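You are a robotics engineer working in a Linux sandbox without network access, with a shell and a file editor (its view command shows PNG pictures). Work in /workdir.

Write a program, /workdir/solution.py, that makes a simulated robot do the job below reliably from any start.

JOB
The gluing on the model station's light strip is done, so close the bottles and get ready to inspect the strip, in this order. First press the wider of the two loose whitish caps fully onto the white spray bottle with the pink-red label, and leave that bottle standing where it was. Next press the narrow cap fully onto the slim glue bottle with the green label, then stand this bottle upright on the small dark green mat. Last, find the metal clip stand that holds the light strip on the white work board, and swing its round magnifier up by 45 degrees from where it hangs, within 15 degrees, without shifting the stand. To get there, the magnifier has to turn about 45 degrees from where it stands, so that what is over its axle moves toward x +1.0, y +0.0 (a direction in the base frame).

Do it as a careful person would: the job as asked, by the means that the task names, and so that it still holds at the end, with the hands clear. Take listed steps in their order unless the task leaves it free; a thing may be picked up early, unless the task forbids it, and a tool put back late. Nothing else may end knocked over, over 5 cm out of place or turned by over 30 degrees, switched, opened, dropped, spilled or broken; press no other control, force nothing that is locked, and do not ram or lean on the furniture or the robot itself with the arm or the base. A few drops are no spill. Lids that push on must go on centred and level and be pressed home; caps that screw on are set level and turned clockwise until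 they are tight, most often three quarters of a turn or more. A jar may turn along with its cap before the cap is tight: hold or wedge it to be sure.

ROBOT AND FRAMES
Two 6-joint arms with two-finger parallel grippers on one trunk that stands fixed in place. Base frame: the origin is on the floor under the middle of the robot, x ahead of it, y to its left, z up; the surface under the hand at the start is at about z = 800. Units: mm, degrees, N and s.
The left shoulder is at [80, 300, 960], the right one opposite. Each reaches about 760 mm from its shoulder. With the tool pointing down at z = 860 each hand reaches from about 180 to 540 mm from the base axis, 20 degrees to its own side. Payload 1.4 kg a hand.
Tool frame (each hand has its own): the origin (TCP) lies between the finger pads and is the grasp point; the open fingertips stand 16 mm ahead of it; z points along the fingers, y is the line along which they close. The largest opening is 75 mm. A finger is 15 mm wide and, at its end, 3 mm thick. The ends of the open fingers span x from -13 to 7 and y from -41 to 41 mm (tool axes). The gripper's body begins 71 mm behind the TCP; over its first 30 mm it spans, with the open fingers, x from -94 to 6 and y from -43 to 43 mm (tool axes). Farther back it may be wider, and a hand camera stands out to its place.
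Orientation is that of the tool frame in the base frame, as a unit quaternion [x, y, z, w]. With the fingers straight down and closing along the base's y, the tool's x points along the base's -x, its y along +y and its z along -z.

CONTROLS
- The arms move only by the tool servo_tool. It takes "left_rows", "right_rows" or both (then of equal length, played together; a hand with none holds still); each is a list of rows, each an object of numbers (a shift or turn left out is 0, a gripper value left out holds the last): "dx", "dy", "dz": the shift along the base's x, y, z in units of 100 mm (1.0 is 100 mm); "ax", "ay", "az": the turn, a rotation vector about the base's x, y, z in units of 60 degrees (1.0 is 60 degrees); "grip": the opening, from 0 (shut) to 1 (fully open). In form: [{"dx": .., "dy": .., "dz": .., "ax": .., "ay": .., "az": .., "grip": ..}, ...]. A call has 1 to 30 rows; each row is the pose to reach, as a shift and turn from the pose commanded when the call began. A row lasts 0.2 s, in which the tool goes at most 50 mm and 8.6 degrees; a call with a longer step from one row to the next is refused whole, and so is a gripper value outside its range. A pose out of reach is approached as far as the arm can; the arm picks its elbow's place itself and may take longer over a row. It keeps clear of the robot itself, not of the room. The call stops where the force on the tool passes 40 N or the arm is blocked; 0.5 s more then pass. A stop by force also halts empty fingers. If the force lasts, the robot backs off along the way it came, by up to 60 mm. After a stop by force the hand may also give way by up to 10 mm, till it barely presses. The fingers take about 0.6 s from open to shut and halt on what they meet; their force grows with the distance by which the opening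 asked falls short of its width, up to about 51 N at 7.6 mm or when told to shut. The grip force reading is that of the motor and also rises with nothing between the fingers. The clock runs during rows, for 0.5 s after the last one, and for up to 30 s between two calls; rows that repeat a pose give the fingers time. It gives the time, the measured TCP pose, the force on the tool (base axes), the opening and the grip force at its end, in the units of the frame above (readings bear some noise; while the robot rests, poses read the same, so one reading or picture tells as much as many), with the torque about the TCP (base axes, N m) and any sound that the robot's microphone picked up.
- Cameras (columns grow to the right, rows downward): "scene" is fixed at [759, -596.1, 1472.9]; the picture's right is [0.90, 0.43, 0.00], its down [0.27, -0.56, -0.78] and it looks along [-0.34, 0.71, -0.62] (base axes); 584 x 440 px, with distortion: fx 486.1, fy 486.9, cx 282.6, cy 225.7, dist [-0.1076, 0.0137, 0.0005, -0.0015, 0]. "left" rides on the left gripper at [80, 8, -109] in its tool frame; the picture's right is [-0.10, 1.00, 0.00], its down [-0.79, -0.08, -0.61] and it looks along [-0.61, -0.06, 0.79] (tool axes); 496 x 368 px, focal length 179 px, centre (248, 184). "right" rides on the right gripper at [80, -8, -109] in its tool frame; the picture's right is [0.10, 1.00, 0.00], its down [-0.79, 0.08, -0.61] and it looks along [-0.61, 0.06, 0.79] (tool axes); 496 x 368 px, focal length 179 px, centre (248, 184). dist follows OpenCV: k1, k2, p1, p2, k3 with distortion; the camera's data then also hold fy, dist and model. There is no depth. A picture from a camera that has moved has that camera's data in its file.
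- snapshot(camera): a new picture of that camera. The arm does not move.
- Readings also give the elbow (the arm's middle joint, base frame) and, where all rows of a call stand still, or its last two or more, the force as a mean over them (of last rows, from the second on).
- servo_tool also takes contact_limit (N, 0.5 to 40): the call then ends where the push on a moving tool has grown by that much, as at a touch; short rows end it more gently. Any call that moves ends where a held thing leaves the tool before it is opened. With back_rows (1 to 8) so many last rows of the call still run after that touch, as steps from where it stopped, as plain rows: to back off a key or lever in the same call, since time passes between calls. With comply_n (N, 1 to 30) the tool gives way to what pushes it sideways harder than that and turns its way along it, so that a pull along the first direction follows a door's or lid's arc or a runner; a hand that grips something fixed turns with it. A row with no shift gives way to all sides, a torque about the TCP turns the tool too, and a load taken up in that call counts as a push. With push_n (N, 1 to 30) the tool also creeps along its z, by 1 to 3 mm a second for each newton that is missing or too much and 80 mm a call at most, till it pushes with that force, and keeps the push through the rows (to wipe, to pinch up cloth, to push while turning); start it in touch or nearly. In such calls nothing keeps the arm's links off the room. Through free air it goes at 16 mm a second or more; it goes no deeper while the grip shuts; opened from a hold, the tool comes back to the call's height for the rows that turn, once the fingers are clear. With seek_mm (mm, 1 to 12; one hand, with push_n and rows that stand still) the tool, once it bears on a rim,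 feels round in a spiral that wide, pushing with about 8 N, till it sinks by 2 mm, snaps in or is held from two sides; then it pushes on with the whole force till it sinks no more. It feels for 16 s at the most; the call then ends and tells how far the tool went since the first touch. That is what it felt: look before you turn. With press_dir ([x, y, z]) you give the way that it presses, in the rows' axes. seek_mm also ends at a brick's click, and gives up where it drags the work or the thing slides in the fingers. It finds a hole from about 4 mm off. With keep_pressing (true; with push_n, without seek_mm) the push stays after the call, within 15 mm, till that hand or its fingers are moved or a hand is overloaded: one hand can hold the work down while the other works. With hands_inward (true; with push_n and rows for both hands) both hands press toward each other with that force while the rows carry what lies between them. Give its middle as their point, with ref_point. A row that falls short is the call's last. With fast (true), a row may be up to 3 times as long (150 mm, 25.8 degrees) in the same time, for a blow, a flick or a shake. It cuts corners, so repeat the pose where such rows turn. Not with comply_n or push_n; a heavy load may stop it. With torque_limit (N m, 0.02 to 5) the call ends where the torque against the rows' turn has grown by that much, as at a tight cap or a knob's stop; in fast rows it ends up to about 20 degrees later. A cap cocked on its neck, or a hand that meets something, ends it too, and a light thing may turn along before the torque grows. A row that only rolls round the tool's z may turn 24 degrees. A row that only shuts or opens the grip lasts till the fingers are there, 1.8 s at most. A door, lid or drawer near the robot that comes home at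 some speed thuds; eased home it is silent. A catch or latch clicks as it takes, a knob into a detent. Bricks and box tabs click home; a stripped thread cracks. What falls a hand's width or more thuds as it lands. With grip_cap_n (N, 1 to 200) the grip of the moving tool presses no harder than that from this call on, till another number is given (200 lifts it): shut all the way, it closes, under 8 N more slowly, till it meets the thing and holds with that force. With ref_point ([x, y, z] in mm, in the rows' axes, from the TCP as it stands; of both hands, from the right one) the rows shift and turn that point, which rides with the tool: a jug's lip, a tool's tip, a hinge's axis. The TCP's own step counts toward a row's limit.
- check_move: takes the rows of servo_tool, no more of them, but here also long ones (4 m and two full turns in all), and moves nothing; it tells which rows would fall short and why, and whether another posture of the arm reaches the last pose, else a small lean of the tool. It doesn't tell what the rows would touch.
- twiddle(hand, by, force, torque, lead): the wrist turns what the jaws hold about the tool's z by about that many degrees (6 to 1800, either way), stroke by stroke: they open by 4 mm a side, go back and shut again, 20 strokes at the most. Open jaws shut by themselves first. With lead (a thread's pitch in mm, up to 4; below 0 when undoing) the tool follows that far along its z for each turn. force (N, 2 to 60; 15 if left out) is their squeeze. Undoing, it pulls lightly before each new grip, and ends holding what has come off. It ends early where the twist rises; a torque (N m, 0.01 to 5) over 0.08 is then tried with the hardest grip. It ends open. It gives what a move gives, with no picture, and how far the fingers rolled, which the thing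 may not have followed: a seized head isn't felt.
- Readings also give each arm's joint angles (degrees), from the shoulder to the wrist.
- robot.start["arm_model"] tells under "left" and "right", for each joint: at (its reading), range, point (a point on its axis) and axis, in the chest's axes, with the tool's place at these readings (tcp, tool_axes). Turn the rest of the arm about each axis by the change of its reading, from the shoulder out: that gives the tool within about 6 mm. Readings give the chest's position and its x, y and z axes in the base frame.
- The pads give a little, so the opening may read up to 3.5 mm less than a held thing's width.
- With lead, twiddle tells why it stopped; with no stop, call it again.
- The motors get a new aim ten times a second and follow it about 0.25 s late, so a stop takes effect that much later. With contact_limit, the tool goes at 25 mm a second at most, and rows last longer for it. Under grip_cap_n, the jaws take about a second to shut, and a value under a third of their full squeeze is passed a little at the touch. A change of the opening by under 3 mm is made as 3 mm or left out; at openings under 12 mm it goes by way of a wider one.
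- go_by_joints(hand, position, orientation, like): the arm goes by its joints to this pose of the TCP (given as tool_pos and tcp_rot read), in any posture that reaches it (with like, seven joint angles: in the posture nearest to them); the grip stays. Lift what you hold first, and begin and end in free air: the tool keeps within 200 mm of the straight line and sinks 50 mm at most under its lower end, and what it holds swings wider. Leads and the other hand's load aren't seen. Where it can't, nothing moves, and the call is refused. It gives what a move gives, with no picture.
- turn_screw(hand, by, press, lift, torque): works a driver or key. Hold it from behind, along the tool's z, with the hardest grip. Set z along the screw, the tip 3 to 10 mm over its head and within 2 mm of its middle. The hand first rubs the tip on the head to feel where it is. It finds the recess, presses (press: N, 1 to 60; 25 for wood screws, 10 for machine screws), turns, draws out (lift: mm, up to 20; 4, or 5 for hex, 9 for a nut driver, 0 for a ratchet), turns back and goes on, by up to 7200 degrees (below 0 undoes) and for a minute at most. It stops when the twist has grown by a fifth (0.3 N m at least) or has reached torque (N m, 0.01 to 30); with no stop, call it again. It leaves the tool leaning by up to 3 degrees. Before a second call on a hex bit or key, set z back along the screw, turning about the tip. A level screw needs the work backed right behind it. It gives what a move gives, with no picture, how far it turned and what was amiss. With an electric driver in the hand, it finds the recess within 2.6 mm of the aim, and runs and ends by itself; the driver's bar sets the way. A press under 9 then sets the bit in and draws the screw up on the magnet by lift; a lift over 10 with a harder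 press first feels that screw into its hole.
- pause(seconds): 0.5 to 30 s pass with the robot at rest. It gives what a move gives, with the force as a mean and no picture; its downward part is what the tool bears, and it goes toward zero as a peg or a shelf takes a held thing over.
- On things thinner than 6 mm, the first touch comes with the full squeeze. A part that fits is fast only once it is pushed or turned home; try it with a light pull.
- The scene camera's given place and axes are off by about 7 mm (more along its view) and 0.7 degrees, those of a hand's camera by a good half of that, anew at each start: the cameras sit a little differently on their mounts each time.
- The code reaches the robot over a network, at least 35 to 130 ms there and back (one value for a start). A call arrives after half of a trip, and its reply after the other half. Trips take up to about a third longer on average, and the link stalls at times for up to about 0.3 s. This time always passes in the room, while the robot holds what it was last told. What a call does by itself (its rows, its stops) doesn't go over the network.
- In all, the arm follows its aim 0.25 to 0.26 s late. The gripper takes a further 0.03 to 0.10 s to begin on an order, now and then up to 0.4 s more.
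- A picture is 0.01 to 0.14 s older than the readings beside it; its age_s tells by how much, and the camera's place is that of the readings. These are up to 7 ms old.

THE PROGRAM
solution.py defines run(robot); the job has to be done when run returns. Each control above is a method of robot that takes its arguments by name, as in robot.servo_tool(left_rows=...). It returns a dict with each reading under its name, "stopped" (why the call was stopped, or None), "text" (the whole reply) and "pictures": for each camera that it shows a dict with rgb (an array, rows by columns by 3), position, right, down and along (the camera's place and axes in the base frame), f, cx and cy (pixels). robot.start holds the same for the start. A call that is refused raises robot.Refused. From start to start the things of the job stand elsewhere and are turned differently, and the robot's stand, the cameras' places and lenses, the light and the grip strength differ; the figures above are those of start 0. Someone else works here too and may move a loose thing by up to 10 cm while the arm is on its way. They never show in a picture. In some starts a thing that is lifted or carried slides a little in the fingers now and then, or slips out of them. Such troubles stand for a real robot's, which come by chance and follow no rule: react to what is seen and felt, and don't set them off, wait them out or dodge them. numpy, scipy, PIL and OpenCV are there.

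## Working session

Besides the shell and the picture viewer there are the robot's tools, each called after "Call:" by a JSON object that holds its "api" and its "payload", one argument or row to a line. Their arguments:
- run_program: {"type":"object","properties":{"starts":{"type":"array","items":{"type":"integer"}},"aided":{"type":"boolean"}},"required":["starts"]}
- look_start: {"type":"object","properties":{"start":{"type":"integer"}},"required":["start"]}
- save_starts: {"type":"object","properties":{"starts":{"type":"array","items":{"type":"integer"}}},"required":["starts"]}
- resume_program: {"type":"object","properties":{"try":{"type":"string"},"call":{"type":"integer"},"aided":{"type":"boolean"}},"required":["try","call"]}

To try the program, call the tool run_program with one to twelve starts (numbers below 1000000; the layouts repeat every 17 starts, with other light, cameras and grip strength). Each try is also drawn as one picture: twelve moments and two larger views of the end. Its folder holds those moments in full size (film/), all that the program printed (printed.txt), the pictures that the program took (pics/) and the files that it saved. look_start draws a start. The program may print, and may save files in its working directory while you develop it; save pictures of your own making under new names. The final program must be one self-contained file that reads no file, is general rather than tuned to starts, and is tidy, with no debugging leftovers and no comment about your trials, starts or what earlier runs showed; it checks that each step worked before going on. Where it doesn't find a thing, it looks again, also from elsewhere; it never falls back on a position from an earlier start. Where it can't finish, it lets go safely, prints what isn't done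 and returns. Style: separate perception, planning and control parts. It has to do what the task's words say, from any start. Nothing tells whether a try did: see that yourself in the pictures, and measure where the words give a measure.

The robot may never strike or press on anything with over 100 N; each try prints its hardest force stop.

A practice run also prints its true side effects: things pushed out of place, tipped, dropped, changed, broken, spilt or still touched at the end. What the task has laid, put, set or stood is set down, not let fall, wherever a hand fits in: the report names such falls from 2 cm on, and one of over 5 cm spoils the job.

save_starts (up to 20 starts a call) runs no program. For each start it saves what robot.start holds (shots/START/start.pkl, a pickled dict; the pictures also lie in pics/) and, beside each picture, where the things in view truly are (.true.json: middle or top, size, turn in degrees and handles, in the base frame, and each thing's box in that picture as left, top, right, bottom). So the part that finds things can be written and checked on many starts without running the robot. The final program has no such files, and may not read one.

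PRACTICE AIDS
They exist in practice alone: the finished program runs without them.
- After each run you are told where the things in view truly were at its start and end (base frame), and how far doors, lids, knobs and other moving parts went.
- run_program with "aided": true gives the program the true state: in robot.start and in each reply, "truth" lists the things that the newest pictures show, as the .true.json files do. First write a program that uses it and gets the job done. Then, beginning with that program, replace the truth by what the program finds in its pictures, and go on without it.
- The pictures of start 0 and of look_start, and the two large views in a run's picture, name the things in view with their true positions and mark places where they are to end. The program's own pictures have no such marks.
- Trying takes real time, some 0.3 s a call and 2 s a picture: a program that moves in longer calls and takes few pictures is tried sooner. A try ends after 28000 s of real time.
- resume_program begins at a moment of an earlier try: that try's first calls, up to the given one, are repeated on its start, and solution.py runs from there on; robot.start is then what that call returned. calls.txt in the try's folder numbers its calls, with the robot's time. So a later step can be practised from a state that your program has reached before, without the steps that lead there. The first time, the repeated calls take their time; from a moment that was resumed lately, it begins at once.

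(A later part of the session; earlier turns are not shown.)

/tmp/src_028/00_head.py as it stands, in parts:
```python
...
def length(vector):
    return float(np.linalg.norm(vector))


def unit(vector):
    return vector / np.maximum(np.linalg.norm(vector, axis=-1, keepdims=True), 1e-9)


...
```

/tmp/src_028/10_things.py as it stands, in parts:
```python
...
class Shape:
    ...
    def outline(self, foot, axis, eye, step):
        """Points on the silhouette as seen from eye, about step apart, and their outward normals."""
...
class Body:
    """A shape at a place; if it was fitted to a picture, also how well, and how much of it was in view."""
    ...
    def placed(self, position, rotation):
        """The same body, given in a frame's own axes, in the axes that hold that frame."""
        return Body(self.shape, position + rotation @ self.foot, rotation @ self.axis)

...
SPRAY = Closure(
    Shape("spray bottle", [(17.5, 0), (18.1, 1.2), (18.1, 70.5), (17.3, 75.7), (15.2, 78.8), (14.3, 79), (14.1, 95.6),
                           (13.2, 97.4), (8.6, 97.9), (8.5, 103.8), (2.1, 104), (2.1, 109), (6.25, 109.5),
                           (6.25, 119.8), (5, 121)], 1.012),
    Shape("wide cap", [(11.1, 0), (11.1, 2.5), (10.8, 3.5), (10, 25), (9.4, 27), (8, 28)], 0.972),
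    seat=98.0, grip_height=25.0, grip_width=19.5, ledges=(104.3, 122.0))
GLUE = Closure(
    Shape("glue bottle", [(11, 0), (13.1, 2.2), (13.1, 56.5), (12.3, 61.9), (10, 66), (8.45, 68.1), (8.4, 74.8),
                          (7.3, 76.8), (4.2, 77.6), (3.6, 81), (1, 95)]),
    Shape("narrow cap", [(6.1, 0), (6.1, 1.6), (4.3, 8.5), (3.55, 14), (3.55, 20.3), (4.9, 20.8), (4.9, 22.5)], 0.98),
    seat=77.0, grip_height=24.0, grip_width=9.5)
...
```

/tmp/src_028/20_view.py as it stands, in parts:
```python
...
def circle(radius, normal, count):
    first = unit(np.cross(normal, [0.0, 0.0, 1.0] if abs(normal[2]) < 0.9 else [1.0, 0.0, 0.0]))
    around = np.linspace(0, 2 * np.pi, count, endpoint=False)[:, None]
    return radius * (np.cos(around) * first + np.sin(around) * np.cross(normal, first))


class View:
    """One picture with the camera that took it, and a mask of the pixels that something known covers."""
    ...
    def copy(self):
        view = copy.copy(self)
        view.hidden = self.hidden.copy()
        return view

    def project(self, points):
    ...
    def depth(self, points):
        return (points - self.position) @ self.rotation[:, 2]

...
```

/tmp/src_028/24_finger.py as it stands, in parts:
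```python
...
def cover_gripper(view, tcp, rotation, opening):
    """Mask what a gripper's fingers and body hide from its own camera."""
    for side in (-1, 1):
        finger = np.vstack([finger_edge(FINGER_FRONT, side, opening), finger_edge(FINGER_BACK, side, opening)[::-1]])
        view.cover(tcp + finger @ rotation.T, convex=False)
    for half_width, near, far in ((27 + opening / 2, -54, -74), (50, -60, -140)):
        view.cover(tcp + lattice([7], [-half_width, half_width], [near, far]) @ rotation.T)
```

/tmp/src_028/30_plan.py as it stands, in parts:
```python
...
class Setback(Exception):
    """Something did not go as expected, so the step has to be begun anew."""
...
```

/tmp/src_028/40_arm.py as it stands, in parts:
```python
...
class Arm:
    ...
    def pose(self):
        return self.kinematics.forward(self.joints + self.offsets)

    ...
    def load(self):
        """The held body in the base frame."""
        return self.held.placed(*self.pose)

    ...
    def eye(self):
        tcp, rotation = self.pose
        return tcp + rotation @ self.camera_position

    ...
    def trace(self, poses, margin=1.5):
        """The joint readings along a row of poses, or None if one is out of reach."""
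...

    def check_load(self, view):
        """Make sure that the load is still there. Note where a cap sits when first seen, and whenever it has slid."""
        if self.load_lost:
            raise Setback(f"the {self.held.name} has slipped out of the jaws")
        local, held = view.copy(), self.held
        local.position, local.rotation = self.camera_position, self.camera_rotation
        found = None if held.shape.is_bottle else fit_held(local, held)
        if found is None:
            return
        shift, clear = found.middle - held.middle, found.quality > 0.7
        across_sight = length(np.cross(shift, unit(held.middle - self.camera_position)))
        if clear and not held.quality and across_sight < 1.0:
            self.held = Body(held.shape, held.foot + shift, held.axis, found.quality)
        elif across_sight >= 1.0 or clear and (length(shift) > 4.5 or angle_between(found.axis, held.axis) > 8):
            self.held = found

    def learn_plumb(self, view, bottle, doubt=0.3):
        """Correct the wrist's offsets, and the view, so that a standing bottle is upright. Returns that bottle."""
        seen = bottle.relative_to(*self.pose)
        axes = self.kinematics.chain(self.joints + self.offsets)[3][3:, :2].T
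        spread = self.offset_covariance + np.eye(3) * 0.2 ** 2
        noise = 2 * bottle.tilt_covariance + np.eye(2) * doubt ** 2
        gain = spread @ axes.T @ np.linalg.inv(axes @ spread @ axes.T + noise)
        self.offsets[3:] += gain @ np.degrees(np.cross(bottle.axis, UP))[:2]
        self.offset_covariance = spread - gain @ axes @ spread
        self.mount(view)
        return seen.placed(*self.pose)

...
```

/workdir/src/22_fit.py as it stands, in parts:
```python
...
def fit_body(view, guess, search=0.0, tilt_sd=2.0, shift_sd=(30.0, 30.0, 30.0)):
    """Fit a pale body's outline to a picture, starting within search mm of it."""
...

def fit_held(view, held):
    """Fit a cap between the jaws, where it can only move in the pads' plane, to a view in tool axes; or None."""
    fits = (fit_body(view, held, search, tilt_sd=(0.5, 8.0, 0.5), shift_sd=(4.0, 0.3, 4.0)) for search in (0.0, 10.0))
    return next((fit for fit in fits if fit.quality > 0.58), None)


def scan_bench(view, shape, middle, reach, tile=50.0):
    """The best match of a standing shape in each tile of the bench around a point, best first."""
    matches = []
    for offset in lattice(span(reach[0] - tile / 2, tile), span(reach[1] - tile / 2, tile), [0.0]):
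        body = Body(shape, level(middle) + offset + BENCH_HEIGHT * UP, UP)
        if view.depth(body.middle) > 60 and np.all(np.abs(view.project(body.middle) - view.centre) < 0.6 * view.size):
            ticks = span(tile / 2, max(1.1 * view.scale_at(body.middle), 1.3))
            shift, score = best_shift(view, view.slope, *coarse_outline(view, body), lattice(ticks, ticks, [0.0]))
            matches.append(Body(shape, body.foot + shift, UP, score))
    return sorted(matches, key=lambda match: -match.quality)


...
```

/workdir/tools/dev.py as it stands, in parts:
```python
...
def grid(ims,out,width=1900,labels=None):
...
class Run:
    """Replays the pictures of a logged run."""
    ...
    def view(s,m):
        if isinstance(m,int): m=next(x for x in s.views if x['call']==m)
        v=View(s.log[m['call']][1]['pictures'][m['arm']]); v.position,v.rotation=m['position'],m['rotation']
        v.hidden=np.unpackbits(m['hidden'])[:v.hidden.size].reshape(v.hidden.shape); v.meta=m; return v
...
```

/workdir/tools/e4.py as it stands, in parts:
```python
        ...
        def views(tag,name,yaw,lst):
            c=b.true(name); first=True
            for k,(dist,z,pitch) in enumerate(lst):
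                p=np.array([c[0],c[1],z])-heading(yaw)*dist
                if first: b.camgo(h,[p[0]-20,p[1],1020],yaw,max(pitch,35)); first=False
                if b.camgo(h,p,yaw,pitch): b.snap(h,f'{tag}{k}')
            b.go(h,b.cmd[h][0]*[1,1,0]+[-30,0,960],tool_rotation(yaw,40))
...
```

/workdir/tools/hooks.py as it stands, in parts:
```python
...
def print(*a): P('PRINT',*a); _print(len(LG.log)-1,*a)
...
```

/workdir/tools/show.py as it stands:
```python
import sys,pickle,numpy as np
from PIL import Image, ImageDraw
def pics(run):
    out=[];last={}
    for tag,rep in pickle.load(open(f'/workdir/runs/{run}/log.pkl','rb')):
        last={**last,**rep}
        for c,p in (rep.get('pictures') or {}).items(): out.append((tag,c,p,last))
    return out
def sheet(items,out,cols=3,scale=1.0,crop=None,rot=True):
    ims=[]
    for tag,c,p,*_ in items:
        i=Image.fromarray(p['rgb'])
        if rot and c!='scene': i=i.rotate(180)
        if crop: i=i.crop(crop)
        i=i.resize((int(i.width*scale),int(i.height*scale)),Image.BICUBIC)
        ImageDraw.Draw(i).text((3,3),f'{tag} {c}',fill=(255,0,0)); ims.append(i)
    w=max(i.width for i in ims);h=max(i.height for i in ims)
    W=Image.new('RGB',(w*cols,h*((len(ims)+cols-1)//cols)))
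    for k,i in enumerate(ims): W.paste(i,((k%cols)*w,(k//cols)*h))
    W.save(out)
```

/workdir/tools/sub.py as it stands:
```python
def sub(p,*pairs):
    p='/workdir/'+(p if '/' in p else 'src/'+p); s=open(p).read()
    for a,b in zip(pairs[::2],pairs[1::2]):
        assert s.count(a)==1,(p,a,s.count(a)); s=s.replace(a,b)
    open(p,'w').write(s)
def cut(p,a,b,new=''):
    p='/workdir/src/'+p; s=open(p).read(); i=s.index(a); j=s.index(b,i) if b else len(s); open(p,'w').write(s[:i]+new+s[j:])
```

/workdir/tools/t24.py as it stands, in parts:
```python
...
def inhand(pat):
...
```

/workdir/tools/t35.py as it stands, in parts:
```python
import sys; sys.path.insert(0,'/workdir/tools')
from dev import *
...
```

View /workdir/view/a.png

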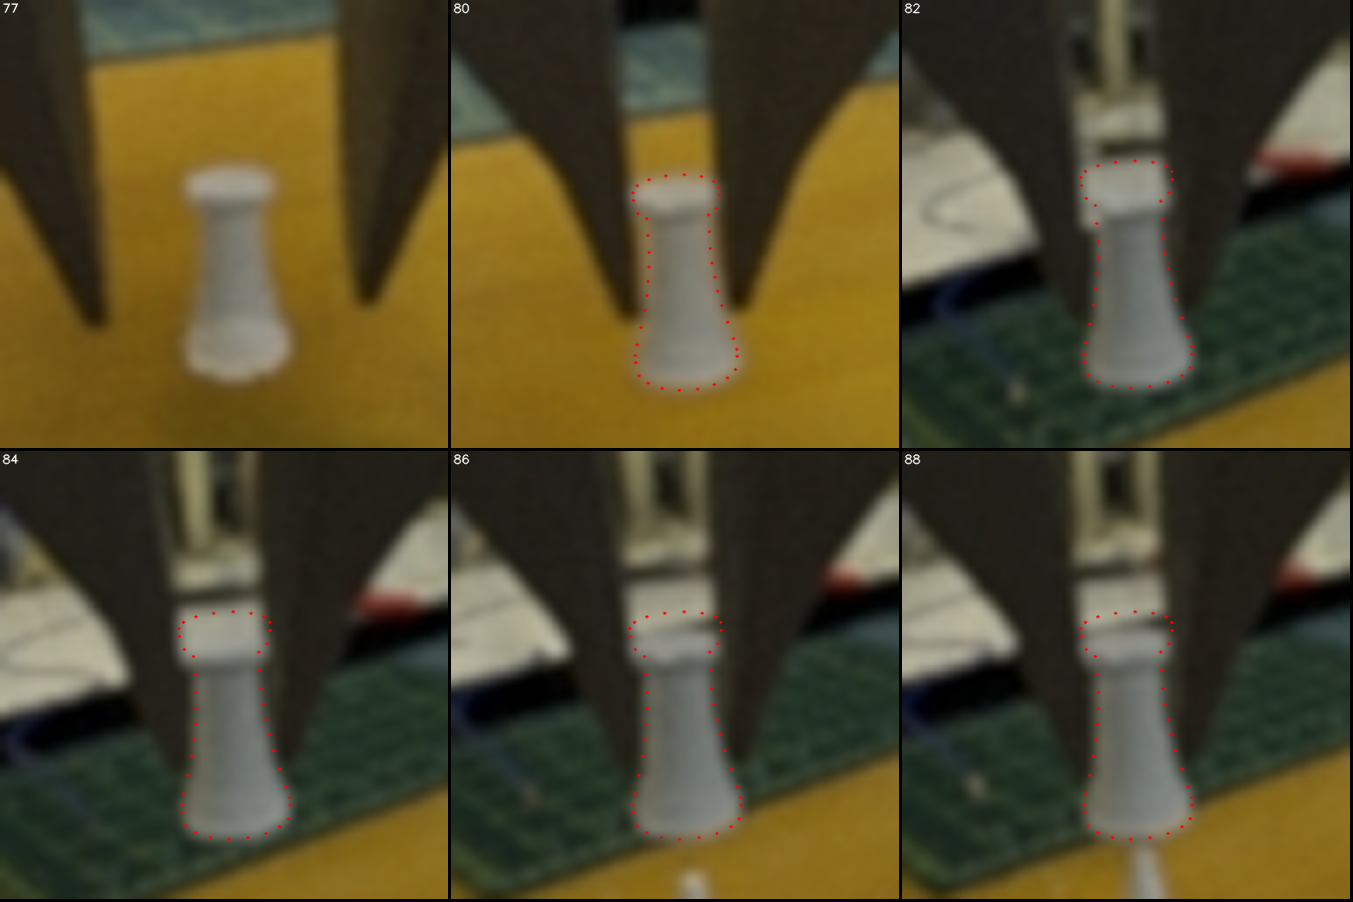

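```bash
cd /workdir && cat > tools/t50.py <<'EOF'
from dev import *
ims=[];lab=[];H=[]
def crop(v,h,pose,cl,S=5,R=28):
    p=v.project(pose[0]+pose[1]@np.array([-3,0,12.])); x,y=np.rint(p).astype(int)
    im=np.clip(v.colour[y-R:y+R,x-R:x+R]*1.15,0,255).astype(np.uint8); im=cv2.resize(im,None,fx=S,fy=S,interpolation=cv2.INTER_CUBIC)
    b=Body(cl.cap,h['foot'],h['axis']).placed(*pose)
    for q in v.project(cl.cap.outline(b.foot,b.axis,v.position,2.5)[0]): cv2.circle(im,tuple(np.round(((q-[x-R,y-R]+.5)*S-.5)*16).astype(int).tolist()),12,(255,0,0),-1,cv2.LINE_AA,4)
    return im[::-1,::-1]
if __name__=='__main__':
  n=0
  for d in sorted(glob.glob('/workdir/runs/0[12]*')):
    if not os.path.exists(d+'/views.pkl') or int(os.path.basename(d)[:3])<17: continue
    r=Run(os.path.basename(d)); prev=None
    for m in r.views:
        h=m.get('held')
        if not h or 'cap' not in h['name']: prev=None; continue
        n+=1
        if prev and prev['held']['name']==h['name'] and (length(h['foot']-prev['held']['foot'])>1.5):
            a=prev['held']; cl=SPRAY if h['name']=='wide cap' else GLUE; Hh=cl.cap.height/2
            sh=h['foot']+Hh*h['axis']-a['foot']-Hh*a['axis']; side=np.cross([0,1,0],a['axis'])
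            print(len(ims)//2,r.name,m['call'],h['name'],'along axis %.1f ahead %.1f turn %.0f'%(sh@a['axis'],sh@side,np.degrees(np.cross(a['axis'],h['axis'])[1])),'q %.2f'%h['q'],m['tag'][-28:])
            ims+=[crop(r.view(prev),a,prev['pose'],cl),crop(r.view(m),h,m['pose'],cl)]; lab+=[str(len(ims)//2-1)+' before','after']
        prev=m
  print(n); grid(ims,'/workdir/view/a.png',labels=lab,width=1750)
EOF
python tools/t50.py
```

```text
0 023_start24 33 wide cap along axis -3.0 ahead 0.0 turn 0 q 0.00 33 close/look_over/look
1 023_start27 125 wide cap along axis -1.7 ahead 0.0 turn 0 q 0.00 125 close/look_over/look
2 023_start27 218 wide cap along axis -2.9 ahead -0.0 turn 0 q 0.00 218 close/look_over/look
3 024_start27 40 wide cap along axis -3.2 ahead -0.1 turn -2 q 0.71 _cap/centre_cap/measure/look
4 024_start38 38 wide cap along axis 0.1 ahead -3.5 turn -2 q 0.73 _cap/centre_cap/measure/look
5 024_start44 48 wide cap along axis -2.0 ahead -0.9 turn -4 q 0.65 _cap/centre_cap/measure/look
6 026_start47 228 wide cap along axis 9.2 ahead -3.5 turn -3 q 0.67 _cap/centre_cap/measure/look
7 026_start47 311 wide cap along axis 5.0 ahead -7.6 turn -5 q 0.58 _cap/centre_cap/measure/look
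8 026_start47 313 wide cap along axis -7.5 ahead 9.1 turn 8 q 0.80 _cap/centre_cap/measure/look
9 027_start47 90 narrow cap along axis -0.4 ahead 1.6 turn 0 q 0.70 close/fit_cap/look_over/look
10 028_start103 42 wide cap along axis -1.8 ahead -1.3 turn 6 q 0.76 close/fit_cap/look_over/look
11 029_start113 82 narrow cap along axis 4.2 ahead -6.7 turn 3 q 0.73 close/fit_cap/look_over/look
12 029_start116 38 wide cap along axis 5.4 ahead -8.0 turn -4 q 0.61 _cap/centre_cap/measure/look
13 029_start116 44 wide cap along axis -5.3 ahead 6.7 turn 4 q 0.73 _cap/centre_cap/measure/look
730
```

View /workdir/view/a.png

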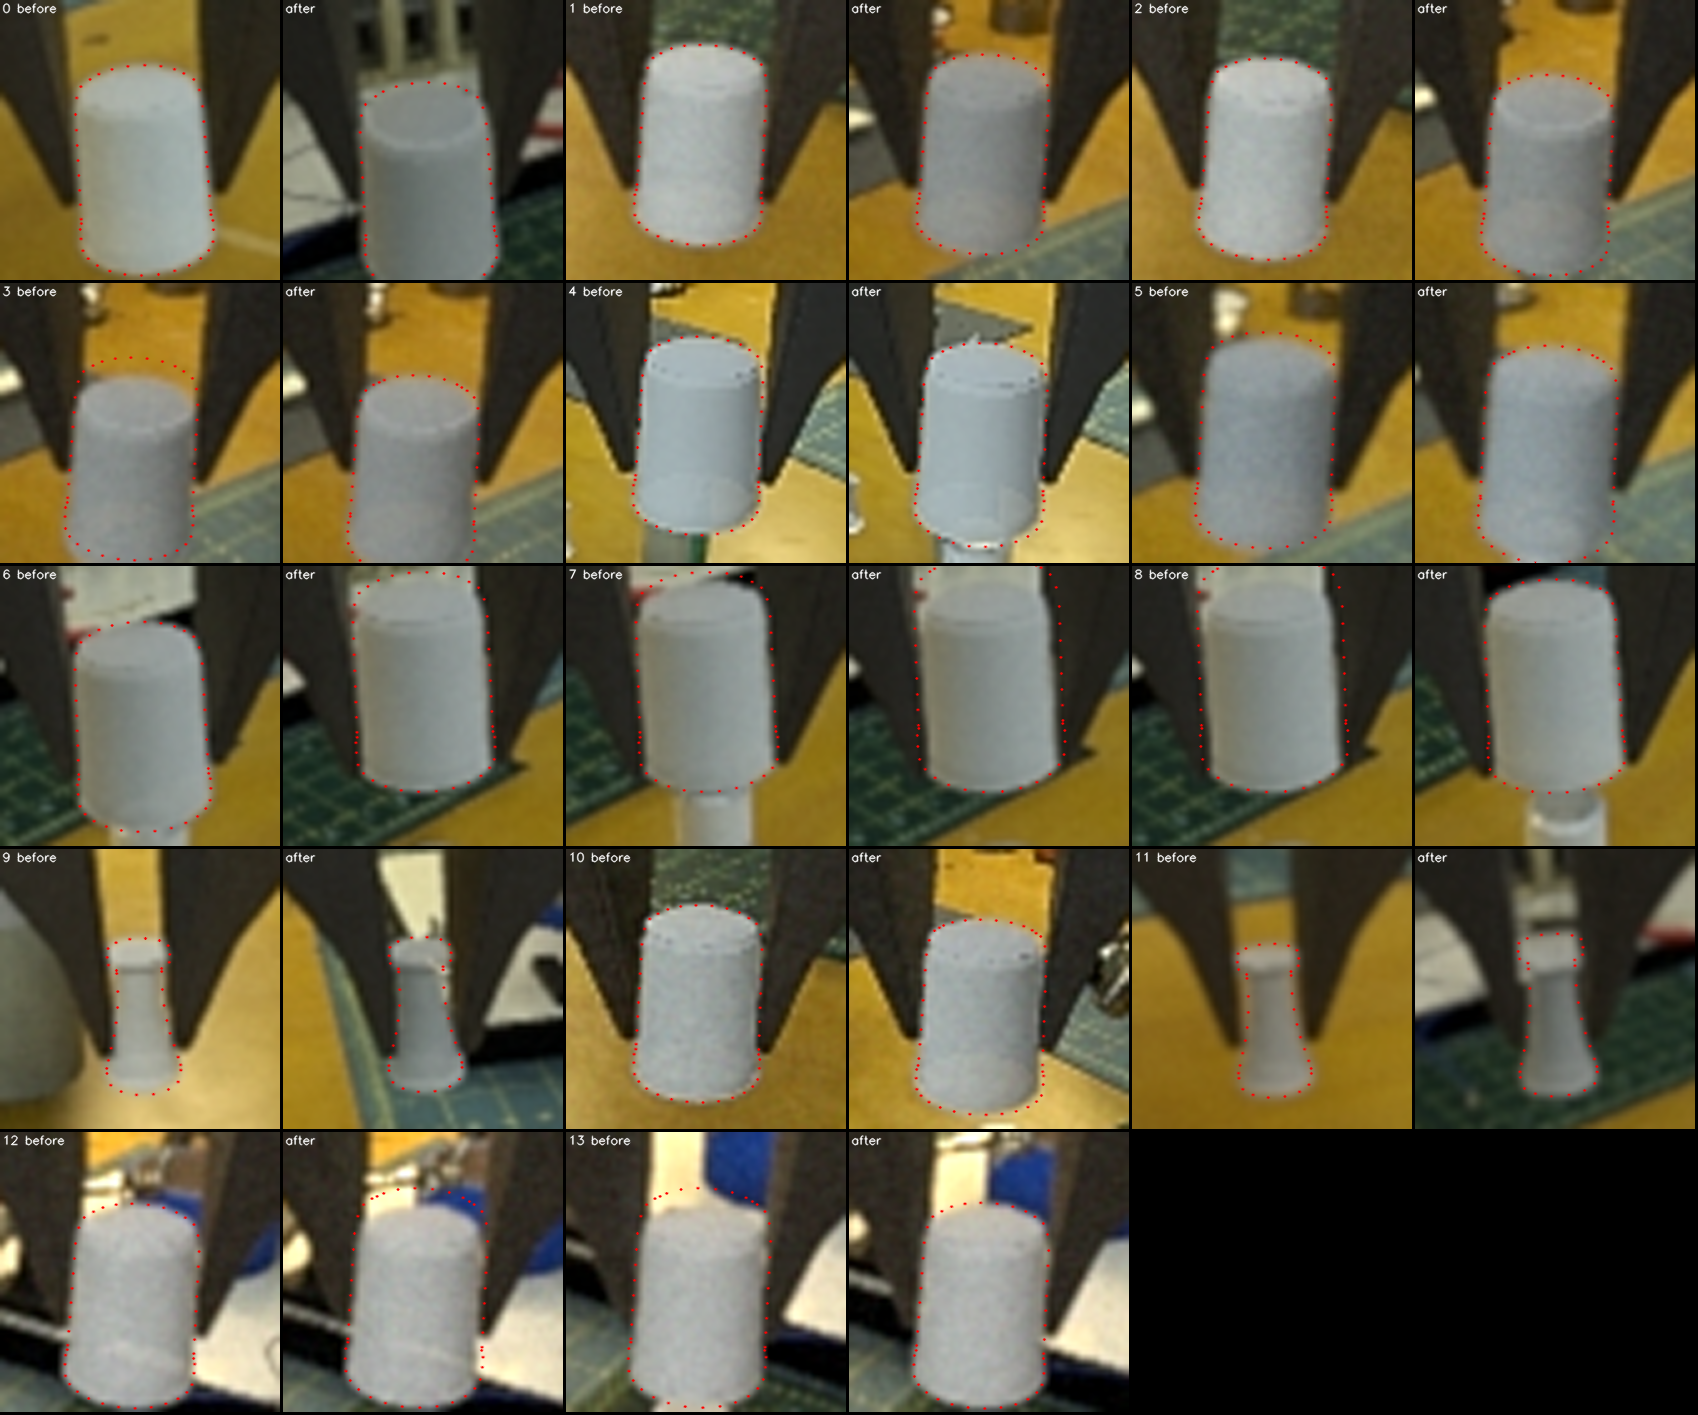

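```bash
cd /workdir && cat > tools/t51.py <<'EOF'
from dev import *
if not os.path.exists('/tmp/inhand.pkl'):
    D=[]
    for d in sorted(glob.glob('/workdir/runs/0[12]*')):
        if not os.path.exists(d+'/views.pkl') or int(os.path.basename(d)[:3])<15: continue
        r=Run(os.path.basename(d)); prev=None
        for m in r.views:
            h=m.get('held')
            if not h or 'cap' not in h['name']: prev=None; continue
            if not prev or prev['held']['name']!=h['name']: D.append((r.name,h['name'],[]))
            pic=r.log[m['call']][1]['pictures'][m['arm']]; p,R=m['pose']
            D[-1][2].append(dict(pic=pic,pos=(m['position']-p)@R,rot=R.T@m['rotation'],opening=m['opening'],held=h,call=m['call'],tag=m['tag'],pose=m['pose']))
            prev=m
    pickle.dump(D,open('/tmp/inhand.pkl','wb'))
D=pickle.load(open('/tmp/inhand.pkl','rb'))
def mk(d):
    v=View(d['pic']); v.position,v.rotation=d['pos'],d['rot']; cover_gripper(v,np.zeros(3),np.eye(3),d['opening']); return v
def split(found,held,eye):
    def lip(b):
        t=eye-b.foot; return b.foot+b.shape.radius*unit(t-(t@b.axis)*b.axis)
    s,r=np.linalg.lstsq(np.c_[held.axis,unit(lip(held)-eye)],lip(found)-lip(held),rcond=None)[0]; return s,r
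if __name__=='__main__':
    print(len(D))
    for name,cap,vs in D:
        sh=SPRAY.cap if cap=='wide cap' else GLUE.cap; h=vs[0]['held']; held=Body(sh,h['foot'],h['axis']); o=[]
        for d in vs[:9]:
            f=fit_held(mk(d),held)
            o.append(None if f is None else (*split(f,held,d['pos']),np.degrees(np.cross(held.axis,f.axis)[1]),f.quality))
        if any(x is None or abs(x[0])>0.8 or abs(x[1])>3 for x in o): print(name[1:].replace('_start','/'),cap[0],' '.join('-' if x is None else '(%.1f,%.0f,%.0f°,%.0f)'%(x[0],x[1],x[2],100*x[3]) for x in o))
EOF
python tools/t51.py
```

```text
116
15/0 w (-0.1,-4,0°,89) (0.0,-4,1°,78) (-0.0,-4,1°,80) (0.2,-4,3°,67) (-0.1,-3,-1°,70)
16/0 w (-0.0,-0,0°,90) (-4.4,-0,2°,85) (-4.5,-0,1°,82) (-4.0,-1,5°,73) (-4.1,-1,4°,76)
16/0 n (-0.1,0,-1°,77) (0.1,-7,3°,68) (0.1,-5,-0°,75) (-0.0,-0,-2°,93) (-0.2,-1,-4°,90) (0.0,-0,-0°,88) (0.0,-0,1°,89)
17/1 n (0.1,0,3°,74) - - (0.4,-3,2°,59) -
23/19 n (0.3,4,-1°,90) (0.4,4,3°,84) (0.5,5,-1°,89) (0.5,4,-1°,88) (0.5,5,-1°,82) (0.4,4,-2°,85) (0.6,4,1°,85) (0.4,4,-1°,91) (0.5,5,-0°,91)
23/23 n (0.0,1,-1°,92) - (-0.1,-0,-1°,75) (0.1,-0,2°,76) (0.2,0,2°,71) (0.2,0,1°,74)
23/24 w (0.0,-0,0°,93) (-3.8,-4,-7°,70) (-4.0,-4,-9°,78) - (-3.5,-7,-9°,58) -
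23/26 w (-0.1,-1,-1°,93) (-0.8,-2,-2°,78) (-0.8,-2,-2°,75) (-1.1,-2,-5°,70)
23/27 w (-0.2,-1,-1°,97) (-1.9,-2,-0°,75) (-1.9,-1,-1°,77) (-2.1,-1,-2°,61) (-3.0,-2,-9°,60) - (-2.1,-1,-3°,58) (-1.9,-1,-0°,67) (-1.9,-1,-1°,65)
23/27 w (-0.1,-0,-1°,92) (-3.2,1,-5°,72) (-3.2,1,-6°,73) (-3.2,1,-7°,58) (-3.0,1,-3°,65) - (-3.3,0,-7°,59) (-3.0,0,-3°,69) (-3.1,1,-5°,64)
23/35 w (-0.0,0,-0°,90) (-0.1,-2,3°,80) (-0.0,-2,4°,79) (-0.7,-1,-4°,67) (-0.9,-1,-6°,77)
23/35 n (-0.1,-0,-3°,91) - (0.0,2,-3°,73) (0.3,-1,-0°,81) (0.8,-5,6°,65) (0.3,-2,1°,82) (0.6,-4,5°,71) (0.7,-5,6°,66) (0.2,2,-4°,76)
24/23 n (-0.1,-1,2°,84) - (-0.2,-3,3°,65) (-0.3,-1,-4°,66) (-0.2,-1,3°,59) (-0.2,-1,-0°,69) - (-0.2,-3,2°,62) (-0.0,-3,4°,73)
24/24 w (0.0,-0,1°,92) - (0.0,-4,-1°,72) - -
24/27 w (-0.0,0,-0°,93) - (-3.3,1,-2°,71) (-3.1,1,-0°,60) (-3.0,1,0°,58) - (-3.3,1,-4°,70) (-3.4,1,-5°,59) -
24/27 n (0.0,0,-2°,76) - (-0.1,-2,-2°,94) (-0.2,-2,-1°,91) (-0.1,-1,-1°,85)
24/33 n (0.0,-0,2°,83) (0.1,-3,4°,66) (0.1,0,3°,83) (0.1,-0,1°,68)
24/38 w (0.1,-0,1°,93) (0.0,-2,4°,78) (0.1,-2,4°,75) (-2.2,-4,-2°,73) (-2.0,-4,1°,70) - (-2.4,-4,-2°,67) (-1.6,-5,4°,70)
24/44 w (-0.1,1,-3°,87) (-0.0,1,-2°,75) (-0.0,1,-2°,66) - - - (-0.8,-0,1°,71) (-2.7,0,-4°,65)
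26/20 w (-0.0,0,-1°,92) (-1.3,-2,-1°,87) (-1.2,-2,-0°,82) (-1.4,-2,-3°,76) (-1.5,-1,-4°,78)
26/43 w (-0.0,-0,0°,93) (0.1,-0,2°,67) (-0.2,-0,-1°,78) (-0.9,-0,-11°,67) (-0.2,-1,0°,66)
26/46 w (0.0,-0,1°,95) - (-0.3,-1,1°,63) (0.3,-2,5°,65)
26/47 w (-0.0,-0,0°,94) (-1.0,-1,3°,79) (-0.9,-1,3°,76) (-1.1,-1,2°,74) (-1.1,-1,1°,66) (-1.2,-1,1°,76) (-1.2,-1,1°,77) (-1.2,-1,1°,77) (-1.2,-1,1°,68)
26/47 w (-0.0,0,-1°,90) (0.0,0,-0°,72) (-0.0,-1,-1°,60) (0.2,0,2°,65) (-0.1,0,-2°,65) (6.8,-3,-3°,67) (7.2,2,3°,64) (7.1,1,2°,63) -
26/48 n (0.0,-0,3°,79) (0.2,-7,1°,58) (0.0,-1,4°,86) (0.1,-1,4°,85) (0.1,-0,4°,83) (0.1,-0,3°,84)
26/61 w (-0.0,-0,-0°,93) (0.1,-0,0°,59) (0.1,0,-0°,71) (0.2,-0,2°,60) (-0.1,1,-3°,61) - (-0.0,0,-1°,59) - (0.3,-0,2°,72)
27/32 w (0.0,-0,0°,92) (-0.1,-0,-1°,75) (-0.1,1,-3°,73) (0.5,4,-3°,66) (-0.3,1,-6°,67) (-0.3,1,-4°,75) (0.1,1,-0°,68) (-0.3,1,-4°,68)
28/102 w (-0.1,0,-1°,91) (-0.4,-1,-1°,72) (-0.4,-1,-0°,74) (-0.9,-2,-4°,68) (-1.2,-2,-7°,67)
28/102 n (0.0,-0,-0°,76) (0.2,-4,1°,71) (0.2,-3,3°,71) (0.2,-0,2°,81)
28/103 w (0.0,-0,0°,91) (-2.3,-3,6°,76) (-2.5,-2,1°,65) (-2.2,-3,6°,68) (-2.5,-1,1°,71) (-3.4,-2,2°,61)
28/103 n (-0.0,-1,2°,82) - (-0.1,1,-0°,65) - - -
28/107 n (0.0,0,-0°,87) (0.0,-0,1°,75) (0.1,-1,-1°,89) (0.1,-4,0°,82)
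28/108 n (-0.0,-0,-1°,83) - (-0.1,-0,-0°,60) (0.1,-0,2°,77) (0.0,-1,2°,80)
29/108 n (-0.0,-0,0°,85) - (-0.1,-2,-0°,66) (0.1,0,3°,82) (0.1,0,2°,77)
29/110 n (-0.0,-0,0°,86) - (-0.0,-0,-0°,84) (0.2,1,1°,83)
29/111 w (-0.0,0,-1°,93) (-0.3,-1,0°,76) (-0.4,-1,-0°,76) (-0.9,-1,-6°,72) (-0.5,-1,-1°,68)
29/113 w (0.0,0,0°,92) (-0.6,-2,-2°,64) (-0.4,-0,-4°,77) (-1.0,-2,-5°,64)
29/113 n (0.0,1,-2°,74) (0.3,-8,3°,73) (1.0,-9,11°,70) (0.2,-3,3°,68) -
29/114 w (0.0,-0,0°,85) (0.1,-0,2°,74) - -
29/116 w (0.0,-0,1°,93) (-0.0,-1,0°,62) (0.1,-8,-4°,61) (0.3,-3,1°,62) (0.0,0,0°,74) (0.2,-0,3°,61) (-0.0,0,0°,59) (0.0,-6,-3°,67) (0.2,-1,3°,63)
29/116 n (0.0,0,-3°,79) (0.1,-7,2°,69) (0.1,1,2°,80) (0.1,-1,1°,91)
```

```bash
cd /workdir && cat > tools/t52.py <<'EOF'
import glob,re,os
for d in sorted(glob.glob('/workdir/runs/02[4-9]*')):
    if not os.path.exists(d+'/trace.txt'): continue
    cur=[];snap=None
    for l in open(d+'/trace.txt'):
        m=re.search(r'push ([\d.]+) at \[([^\]]*)\]',l)
        if '!!' in l and 'snap' in l: snap=len(cur)
        if m: cur.append((float(m[1]),[float(x) for x in m[2].split()]))
        if 'PRESS' in l or ('PRINT' in l and cur):
            up=[cur[0]]
            for c in cur[1:]:
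                if c[0]>up[-1][0]: up.append(c)
                else: break
            kind='n' if 'narrow' in l or 'glue' in l else 'w'
            print(os.path.basename(d)[1:].replace('_start','/'),kind,'T' if 'True' in l else 'F',' '.join(('*' if i==snap else '')+'%.1f'%c[1][2] for i,c in enumerate(up)))
            cur=[];snap=None
EOF
python tools/t52.py | sort -k2,2 -s
```

```text
24/20 n T 3.1 0.1 -0.5 -0.9 *-2.1 -2.5
24/23 n T 0.1 -2.0 -2.5 -2.8 *-3.8 -4.2
24/24 n T 0.8 -0.4 -0.8 *-2.0 -2.2
24/27 n T 0.6 -0.8 -1.3 -1.9 *-2.8 -3.7
24/33 n T 0.1 -1.8 -2.3 *-3.9 -4.2
24/36 n T 0.5 -0.7 -1.4 -1.9 -2.3 -2.8 *-4.2 -4.9
24/38 n T 1.2 -0.3 -1.4 *-2.6 -3.3
24/41 n T 0.8 -0.6 *-1.5 -1.7
24/44 n T 2.9 0.6 -0.7 -1.1 -1.2 *-2.3 -2.7
26/20 n T 0.4 -0.9 -1.4 *-2.8 -3.3
26/38 n T 1.2 0.1 -0.7 *-2.3 -3.0
26/41 n T 1.3 -0.2 -1.5 -2.0 *-3.6 -3.6
26/43 n T 1.0 -0.1 -0.8 -1.7 *-3.2 -4.1
26/46 n T 1.6 0.2 *-0.7 -1.1
26/47 n T 2.7 -0.5 -1.4 *-3.2 -3.6
26/48 n T 0.6 -1.1 -1.5 -1.9 *-3.3 -3.4
26/49 n T 0.4 -2.0 -2.3 -2.8 *-4.3 -4.7
26/53 n T 0.3 -0.9 -1.4 *-2.9 -3.3
26/61 n T 0.2 -1.2 -2.0 -2.4 *-3.4 -3.9
27/32 n T 0.3 -1.1 -1.5 -2.1 -2.6 *-3.8 -4.4
27/47 n T 0.5 -0.9 -2.1 *-3.2 -3.6
28/100 n T -0.2 -1.2 *-2.7 -3.2
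28/101 n T 1.2 -0.2 -0.8 *-2.0 -2.5
28/102 n T 1.6 0.8 *-0.5 -0.9
28/103 n T 0.4 -1.3 *-2.7 -3.1
28/104 n T 0.7 -0.3 -1.2 *-2.4 -2.9
28/105 n T -0.3 -2.0 -2.5 *-3.9 -4.3
28/106 n T 1.0 -0.9 -1.9 -2.4 -3.0 *-4.4 -5.2
28/107 n T 0.7 -0.0 -0.8 *-2.4 -2.9
28/108 n T 0.4 -1.2 -1.9 *-3.3 -3.7
28/109 n T 0.9 -0.8 -1.2 -1.3 *-2.7 -3.0
29/101 n T 1.1 *-1.3 -2.0
29/108 n T 1.3 -0.3 -1.1 -1.6 *-3.1 -3.6
29/110 n T 1.0 -0.5 *-1.5 -1.8
29/111 n T -0.1 -1.3 -2.1 -2.9 -3.6 -4.5 *-6.6 -7.3
29/112 n T 4.3 0.3 -1.0 -1.4 -1.6 *-3.3 -4.4
29/113 n F 2.7 1.2 0.8 0.5 0.2 -0.5 -0.8 -1.7 -2.0 -3.8 -8.1 -9.8 -76.6
29/114 n T 1.9 -0.1 -0.5 -1.1 -1.4 *-2.5 -3.5
29/115 n T 0.2 -1.2 *-2.5 -3.1
29/116 n T 0.8 -0.8 *-2.1 -2.5
24/20 w T 7.4 2.4 1.7 1.4 0.9 *-0.4 -1.0
24/23 w T 2.9 2.0 1.6 1.2 *-0.2 -0.7
24/24 w T 5.8 1.2 0.4 -0.0 -0.3 -0.8 *-3.3 -7.4
24/27 w F 12.1 11.7 11.1
24/27 w F 12.4 11.7 11.2
24/27 w T 11.1 7.4 6.7 5.9 5.1 4.8 4.3 3.2 2.3 *0.7 -1.3
24/33 w F 6.9 6.5 6.2
24/33 w T 4.4 2.5 1.7 1.4 1.0 *-0.5 -1.2
24/36 w T 5.5 1.8 0.6 0.2 0.1 *-1.3 -2.0
24/38 w T 6.6 2.6 1.6 1.2 0.8 0.7 0.2 *-1.0 -1.5
24/41 w T 5.4 1.5 0.9 0.4 -0.2 *-1.6 -2.3
24/43 w T 2.4 1.7 1.3 0.8 0.4 0.0 -0.1 -1.0 -1.5 *-8.2 -12.7
24/44 w T 9.1 6.2 3.4 1.8 *0.9 0.2
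26/20 w F 6.7 6.2 5.9
26/20 w T 3.0 1.9 1.4 0.7 0.3 *-0.5 -1.5
26/38 w T 6.1 1.9 1.1 0.8 0.8 0.3 *-1.0 -2.4
26/41 w T 6.2 6.0 1.4 0.5 0.1 *-1.4 -2.4
26/43 w T 2.0 1.8 1.4 0.6 0.3 -0.0 -0.6 -1.3 -1.7 *-4.9 -9.3
26/46 w T 2.1 1.7 1.3 1.0 0.6 0.2 -1.5 *-3.0 -3.4
26/47 w F 2.5 1.9 1.1 0.6 0.2 -0.3 -0.8 -2.3 -7.6 -10.9 -14.1 -15.0 -15.4 -15.8 -16.1
26/47 w F 2.6 0.6 -0.7 -4.3 -5.1 -5.7 -6.2 -6.6 -7.2 -8.2 -10.5 -13.9 -14.8 -15.3 -15.6
26/47 w F 2.8 0.1 -1.1 -4.5 -5.4 -5.9 -6.6 -7.2 -7.6 -9.6 -13.3 -14.6 -15.1 -15.5 -16.0
26/47 w F 3.7 0.6 -0.7 -4.2 -5.1 -5.5 -6.3 -6.7 -7.2 -8.0 -10.7 -14.2 -14.8 -15.2 -15.5
26/47 w F 4.1 0.8 -0.5 -4.1 -5.2 -5.7 -6.1 -7.2 -7.6 -8.6 -11.4 -14.3 -14.9 -15.4 -15.9
26/47 w F 6.1 5.1 4.6 4.1 3.6 3.3 2.9 2.0 1.8 0.9 -0.7 -3.8 -5.5 -6.1
26/47 w F 9.9
26/47 w F 9.3 8.8 8.8
26/47 w F 9.5 9.2 8.7
26/47 w F 9.1 5.1 4.2 3.7 3.4 2.9 2.4 2.2 1.5 0.6 -3.9
26/47 w F 7.3 6.6 2.9 2.1 1.6 1.2 0.5 -0.2 -0.8 -2.4 -6.6 -7.7 -8.1 -8.6 -9.0
26/47 w F 7.6
26/47 w F 5.8 3.5 2.8 2.3 1.9 1.4 0.8 0.2 -0.5 -1.1 -4.0 -7.3 -8.0 -8.6 -8.9
26/47 w F 3.9 3.0 2.4 1.9 1.7 1.1 0.8 -0.0 -0.5 -2.1
26/47 w F 8.0
26/47 w F 6.9 5.8 1.6 1.0 0.7 0.2 -0.8 -1.2 -2.4 -5.7 -8.4 -8.9 -9.3 -9.8 -10.3
26/47 w F 6.8 2.4 1.7 1.2 0.8 0.4 -0.1 -0.9 -1.6
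26/47 w F 7.4
26/47 w F 5.5 2.5 1.6 1.1 0.8 0.3 -0.2 -1.1 -1.6 -2.1 -5.3
26/47 w F 8.1
26/47 w T 6.0 1.2 0.6 0.1 -0.5 -1.1 -1.9 -2.8 *-7.5 -9.6
26/48 w T 7.2 2.5 2.1 1.6 1.3 1.1 0.7 0.0 *-1.6 -4.3
26/49 w T 4.0 2.6 2.0 1.5 0.8 0.3 -0.3 *-1.7 -2.4
26/53 w T 2.7 2.1 1.7 1.4 0.9 *-0.3 -0.9
26/61 w T 6.8 6.2 2.0 0.7 0.2 -0.5 -1.3 -2.0 -2.5 *-4.0 -11.4
27/32 w F 6.7 6.3 5.7
27/32 w T 3.3 2.3 1.4 0.8 -0.0 -0.5 -0.9 -1.6 -2.5 *-5.6 -10.0
27/47 w F 6.3 5.9 5.4
27/47 w F 6.5 5.7 5.3
27/47 w T 6.4 5.7 5.3 *0.1 -1.1
28/100 w T 7.1 2.4 1.2 0.7 0.3 -0.1 -0.9 *-2.8 -3.4
28/101 w T 3.4 2.5 1.9 1.5 0.8 *-0.5 -1.0
28/102 w T 2.6 2.2 1.7 1.6 1.3 1.0 0.4 *-0.9 -2.0
28/103 w F 9.0 8.5 7.9
28/103 w T 9.7 8.9 8.1 7.0 6.8 5.4 4.6 4.3 3.5 -0.1 -3.5 *-11.1 -12.8
28/104 w T 6.1 1.0 0.4 -0.0 -0.4 -0.9 *-2.6 -2.9
28/105 w T 2.8 2.3 1.9 1.2 1.0 0.1 *-0.8 -1.4
28/106 w F 6.7 6.3 6.1
28/106 w T 6.5 6.3 1.7 0.9 0.5 0.4 -0.1 *-1.4 -1.7
28/107 w T 2.3 1.2 0.8 0.3 *-1.1 -1.9
28/108 w F 6.0 5.6 5.3
28/108 w T 5.5 5.1 *-0.4 -0.9
28/109 w T 5.6 5.1 *-0.4 -1.1
29/101 w F 8.0 7.2 6.7
29/101 w T 7.9 4.0 2.9 2.1 1.8 *0.5 -0.4
29/108 w T 3.4 2.4 1.7 1.6 1.3 1.0 0.4 *-1.0 -1.4
29/110 w T 7.7 2.8 2.7 2.4 1.7 1.4 -0.1 *-2.8 -4.7
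29/111 w F 6.7 6.4 6.1
29/111 w T 2.7 2.1 1.7 1.2 0.9 0.3 -0.2 -0.8 -0.9 -4.2 *-8.1 -8.6
29/112 w T 9.6 9.0 4.5 3.5 3.0 2.3 1.5 *0.2 -0.5
29/113 w T 6.4 2.0 1.0 0.4 -0.1 -1.0 -1.4 -2.4 *-3.7 -6.0
29/114 w T 2.1 1.7 1.3 0.7 0.4 0.2 -0.4 -0.8 -1.5 *-5.8 -8.6
29/115 w F 6.5 6.0 5.6
29/115 w T 4.2 2.3 1.7 0.6 0.3 -0.6 -1.1 *-2.2 -2.7
29/116 w T 7.1 2.7 2.0 1.7 1.5 1.0 *-0.2 -0.8
```

```bash
cd /workdir && for r in 016_start0 023_start24 023_start27 024_start27 024_start38 024_start44 026_start20 028_start103; do echo "== $r"; grep -E "ALIGN wide|LEDGE|PRESS wide|LOWER wide" runs/$r/trace.txt | sed -E 's/  */ /g; s/\[ /[/g; s/wide cap //' | cut -c1-110 | head -9; done
```

```text
== 016_start0
38 ALIGN est-true [-0.5 -0.4 0.7] est [-0.8 -0. 17.2] held [10.6 -0.4 26.9]
40 ALIGN est-true [-0.4 -0.1 0.9] est [-2. -0.3 9.4] held [10.8 -0.4 26.8]
42 ALIGN est-true [-0.9 -0.3 0.6] est [-0.7 -0.4 4.2] held [10.7 -0.5 26.8]
47 LOWER 0.00 True
56 PRESS True ['snap']
== 023_start24
35 ALIGN est-true [4.6 0.3 -0.4] est [-0.3 -1. 17.1] held [10.3 0. 26.9]
37 ALIGN est-true [5.3 -0.2 -0.8] est [-0.7 0.4 7.7] held [10.3 0. 26.9]
42 LOWER 0.00 True
47 PRESS False []
54 PRESS False []
61 PRESS False []
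68 PRESS False []
70 ALIGN est-true [5.4 -0.1 -0.7] est [0.4 1.1 10.8] held [10.3 0. 26.9]
72 ALIGN est-true [4.7 0.1 -1.2] est [-0.2 0.9 8.4] held [10.3 0. 26.9]
== 023_start27
36 ALIGN est-true [-6.3 -0.9 5. ] est [2.9 2.5 18.5] held [7.5 0. 22.7]
38 ALIGN est-true [-6.4 -1.1 4.9] est [-1.1 0.3 6.5] held [7.5 0. 22.8]
40 LOWER 0.00 False
42 ALIGN est-true [-7. -0.8 4.9] est [-0.2 -1.1 9.4] held [7.5 0. 22.7]
44 ALIGN est-true [-7.1 -0.8 4.8] est [1.3 -1. 9.4] held [7.5 0. 22.7]
46 ALIGN est-true [-7.1 -0.8 4.5] est [-0.7 -0.5 3. ] held [7.5 0. 22.8]
48 LOWER 0.00 False
50 ALIGN est-true [-7.7 -1.3 5.6] est [-2.1 0. 13.2] held [7.5 0. 22.8]
52 ALIGN est-true [-7.2 -0.5 4.9] est [-1. 0.1 10.5] held [7.5 0. 22.7]
== 024_start27
40 ALIGN est-true [-6.8 -1.4 5. ] est [0.5 1. 13.5] held [11.4 0.1 27.1]
42 ALIGN est-true [-7.1 -1. 5.5] est [-1.1 1. 10. ] held [11.4 0.1 27.1]
44 ALIGN est-true [-6.5 -1. 4.4] est [2.5 -0.4 7.9] held [11.4 0.1 27.1]
46 ALIGN est-true [-6.2 -0.6 4.1] est [0. -0.6 3.6] held [11.4 0.1 27.1]
47 LOWER False
47 LEDGE [-4.4 -4.9 4.4] [1.4 1.8 127.2]
49 ALIGN est-true [-5.8 -0.4 2.9] est [3.9 0.4 14.5] held [11.4 0.1 27.1]
51 ALIGN est-true [-7.2 -1.2 6.3] est [-11.9 -0.6 11.8] held [11.4 0.1 27.1]
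53 ALIGN est-true [-6.7 -0.9 4.1] est [-3.7 -0.4 9.7] held [11.4 0.1 27.1]
== 024_start38
36 ALIGN est-true [0.6 0.2 0.4] est [2.8 -0.4 17. ] held [7.1 0.1 22.5]
38 ALIGN est-true [0.2 0.2 0. ] est [-2.8 0.3 6.6] held [9.8 -0.3 20.9]
40 ALIGN est-true [-0.5 0.8 1.1] est [-3.8 0.1 6.7] held [9.8 -0.3 20.9]
42 ALIGN est-true [-0.7 -0.3 0.9] est [2. -0.1 4.5] held [9.8 -0.3 20.9]
44 ALIGN est-true [-0.6 -0.4 0.8] est [1.8 -0.8 4.4] held [9.8 -0.3 20.9]
46 ALIGN est-true [-0.4 0.3 0.8] est [-0.3 1.6 3.3] held [9.8 -0.3 20.9]
51 LOWER True
65 PRESS True ['snap'] [3.1 -0.2 1. ]
== 024_start44
36 ALIGN est-true [-4.3 -0.8 2.5] est [-0.2 2.7 15. ] held [7. -0.1 22.3]
38 ALIGN est-true [-5.4 -0.5 3.8] est [-3.5 -0.1 7.3] held [7. -0.1 22.3]
40 ALIGN est-true [-4.6 -0.8 3.7] est [1.1 -0.4 6.2] held [7. -0.1 22.3]
42 ALIGN est-true [-4.7 -0.8 2.8] est [0.3 -0.2 4.3] held [7. -0.1 22.3]
44 LOWER False
44 LEDGE [-2.4 -2.8 2. ] [5.1 6.2 124.3]
46 ALIGN est-true [-5.6 -0.1 4.7] est [7.4 0.5 15.3] held [7. -0.1 22.3]
48 ALIGN est-true [-5.7 -0.7 2.5] est [-3.3 0.1 4.1] held [7.9 -0.1 24. ]
53 LOWER True
== 026_start20
36 ALIGN est-true [1. -0.8 2.4] est [-2.5 -0.4 16.9] held [6.9 -0. 21.7]
38 ALIGN est-true [1.4 -0.6 1.7] est [0.9 0.8 7.3] held [6.9 -0. 21.7]
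40 ALIGN est-true [0.9 -0.1 1.9] est [-0.7 0.8 4.4] held [6.9 -0. 21.7]
45 LOWER True
50 PRESS False [] [0.8 0.7 6.9]
50 LEDGE [-0.8 -0.4 0.5] [0.8 0.7 104.9]
63 PRESS True ['snap'] [1.8 0.4 0.8]
== 028_start103
49 LOWER False
49 LEDGE [-2.5 -2.8 1.6] [4.3 3.4 123.9]
59 LOWER True
64 PRESS False [] [3. 2.9 8.9]
64 LEDGE [-3.4 -3.8 2.2] [3. 2.9 106.9]
87 PRESS True ['snap'] [5. 3.5 -2.7]
```

```bash
cd /workdir && cat > /tmp/e.py <<'EOF'
import sys; sys.path.insert(0,'/workdir/tools')
from sub import *
cut('22_fit.py','def fit_held(','def scan_bench(','''def picture_ends(view, body, direction):
    """How far a body's outline reaches in the picture against and along a direction, in pixels."""
    reach = view.project(body.shape.outline(body.foot, body.axis, view.position, 0.5)[0]) @ direction
    return np.array([reach.min(), reach.max()])


def track_held(view, held):
    """Where a cap sits between the jaws, by a view in tool axes; it can only move in the pads' plane."""
    fits = (fit_body(view, held, search, tilt_sd=(0.5, 8.0, 0.5), shift_sd=(4.0, 0.3, 4.0)) for search in (0.0, 10.0))
    found = next((fit for fit in fits if fit.quality > 0.58), None)
    if found is None:
        return held
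    upward = unit(view.project(held.middle) - view.project(held.foot))
    moves = picture_ends(view, found, upward) - picture_ends(view, held, upward)
    # A slide shows at both ends of the cap. One end alone seems to move when something pale lies behind it.
    if max(moves.min(), -moves.max()) > 0.9 and abs(view.depth(found.middle) - view.depth(held.middle)) < 5.5:
        return found
    if not held.quality and found.quality > 0.7:  # the first clear look, with the bare bench behind the cap
        return Body(held.shape, held.foot + found.middle - held.middle, held.axis, found.quality)
    return held


''')
cut('40_arm.py','    def check_load(','    def learn_plumb(','''    def check_load(self, view):
        """Make sure that the load is still there, and note where a cap sits in the jaws."""
        if self.load_lost:
            raise Setback(f"the {self.held.name} has slipped out of the jaws")
        if not self.held.shape.is_bottle:
            local = view.copy()
            local.position, local.rotation = self.camera_position, self.camera_rotation
            self.held = track_held(local, self.held)

''')
EOF
python /tmp/e.py; cat > tools/t53.py <<'EOF'
from t51 import *
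for name,cap,vs in D:
    sh=SPRAY.cap if cap=='wide cap' else GLUE.cap; h=vs[0]['held']; held=Body(sh,h['foot'],h['axis']); o=[]
    for i,d in enumerate(vs[:16]):
        f=track_held(mk(d),held)
        if i==0 and not f.quality: o.append('first unclear')
        if f is not held and (i or length(f.middle-held.middle)>1.5): o.append('%d:(%.1f,%.0f,%.0f°,%.0f)'%(i,*split(f,held,d['pos']),np.degrees(np.cross(held.axis,f.axis)[1]),100*f.quality))
        held=f
    if o: print(name[1:].replace('_start','/'),cap[0],*o)
EOF
python tools/t53.py
```

```text
15/0 w 0:(-0.1,-4,0°,89)
16/0 w 1:(-4.4,-0,2°,86)
23/19 n 0:(0.3,4,0°,90)
23/24 w 1:(-3.9,-4,-8°,71)
23/27 w 1:(-1.8,-0,-1°,76)
23/27 w 1:(-3.1,1,-6°,73)
23/29 w 0:(0.2,2,0°,92)
23/32 n 0:(0.2,2,0°,76)
23/35 n 4:(0.9,-4,6°,66)
24/27 w 2:(-3.2,1,-2°,70)
24/38 w 3:(-2.2,-4,-1°,73)
24/44 w 7:(-2.7,-0,-4°,65)
26/43 n first unclear 1:(0.0,-1,0°,70)
26/47 w 1:(-0.9,-1,3°,79)
26/47 w 6:(7.2,1,3°,63)
26/47 n first unclear 1:(0.5,1,0°,74)
27/47 n first unclear 1:(0.6,2,0°,70)
28/103 w 1:(-2.3,-3,6°,75)
28/108 w first unclear
29/108 w first unclear 3:(0.4,-1,0°,72)
```

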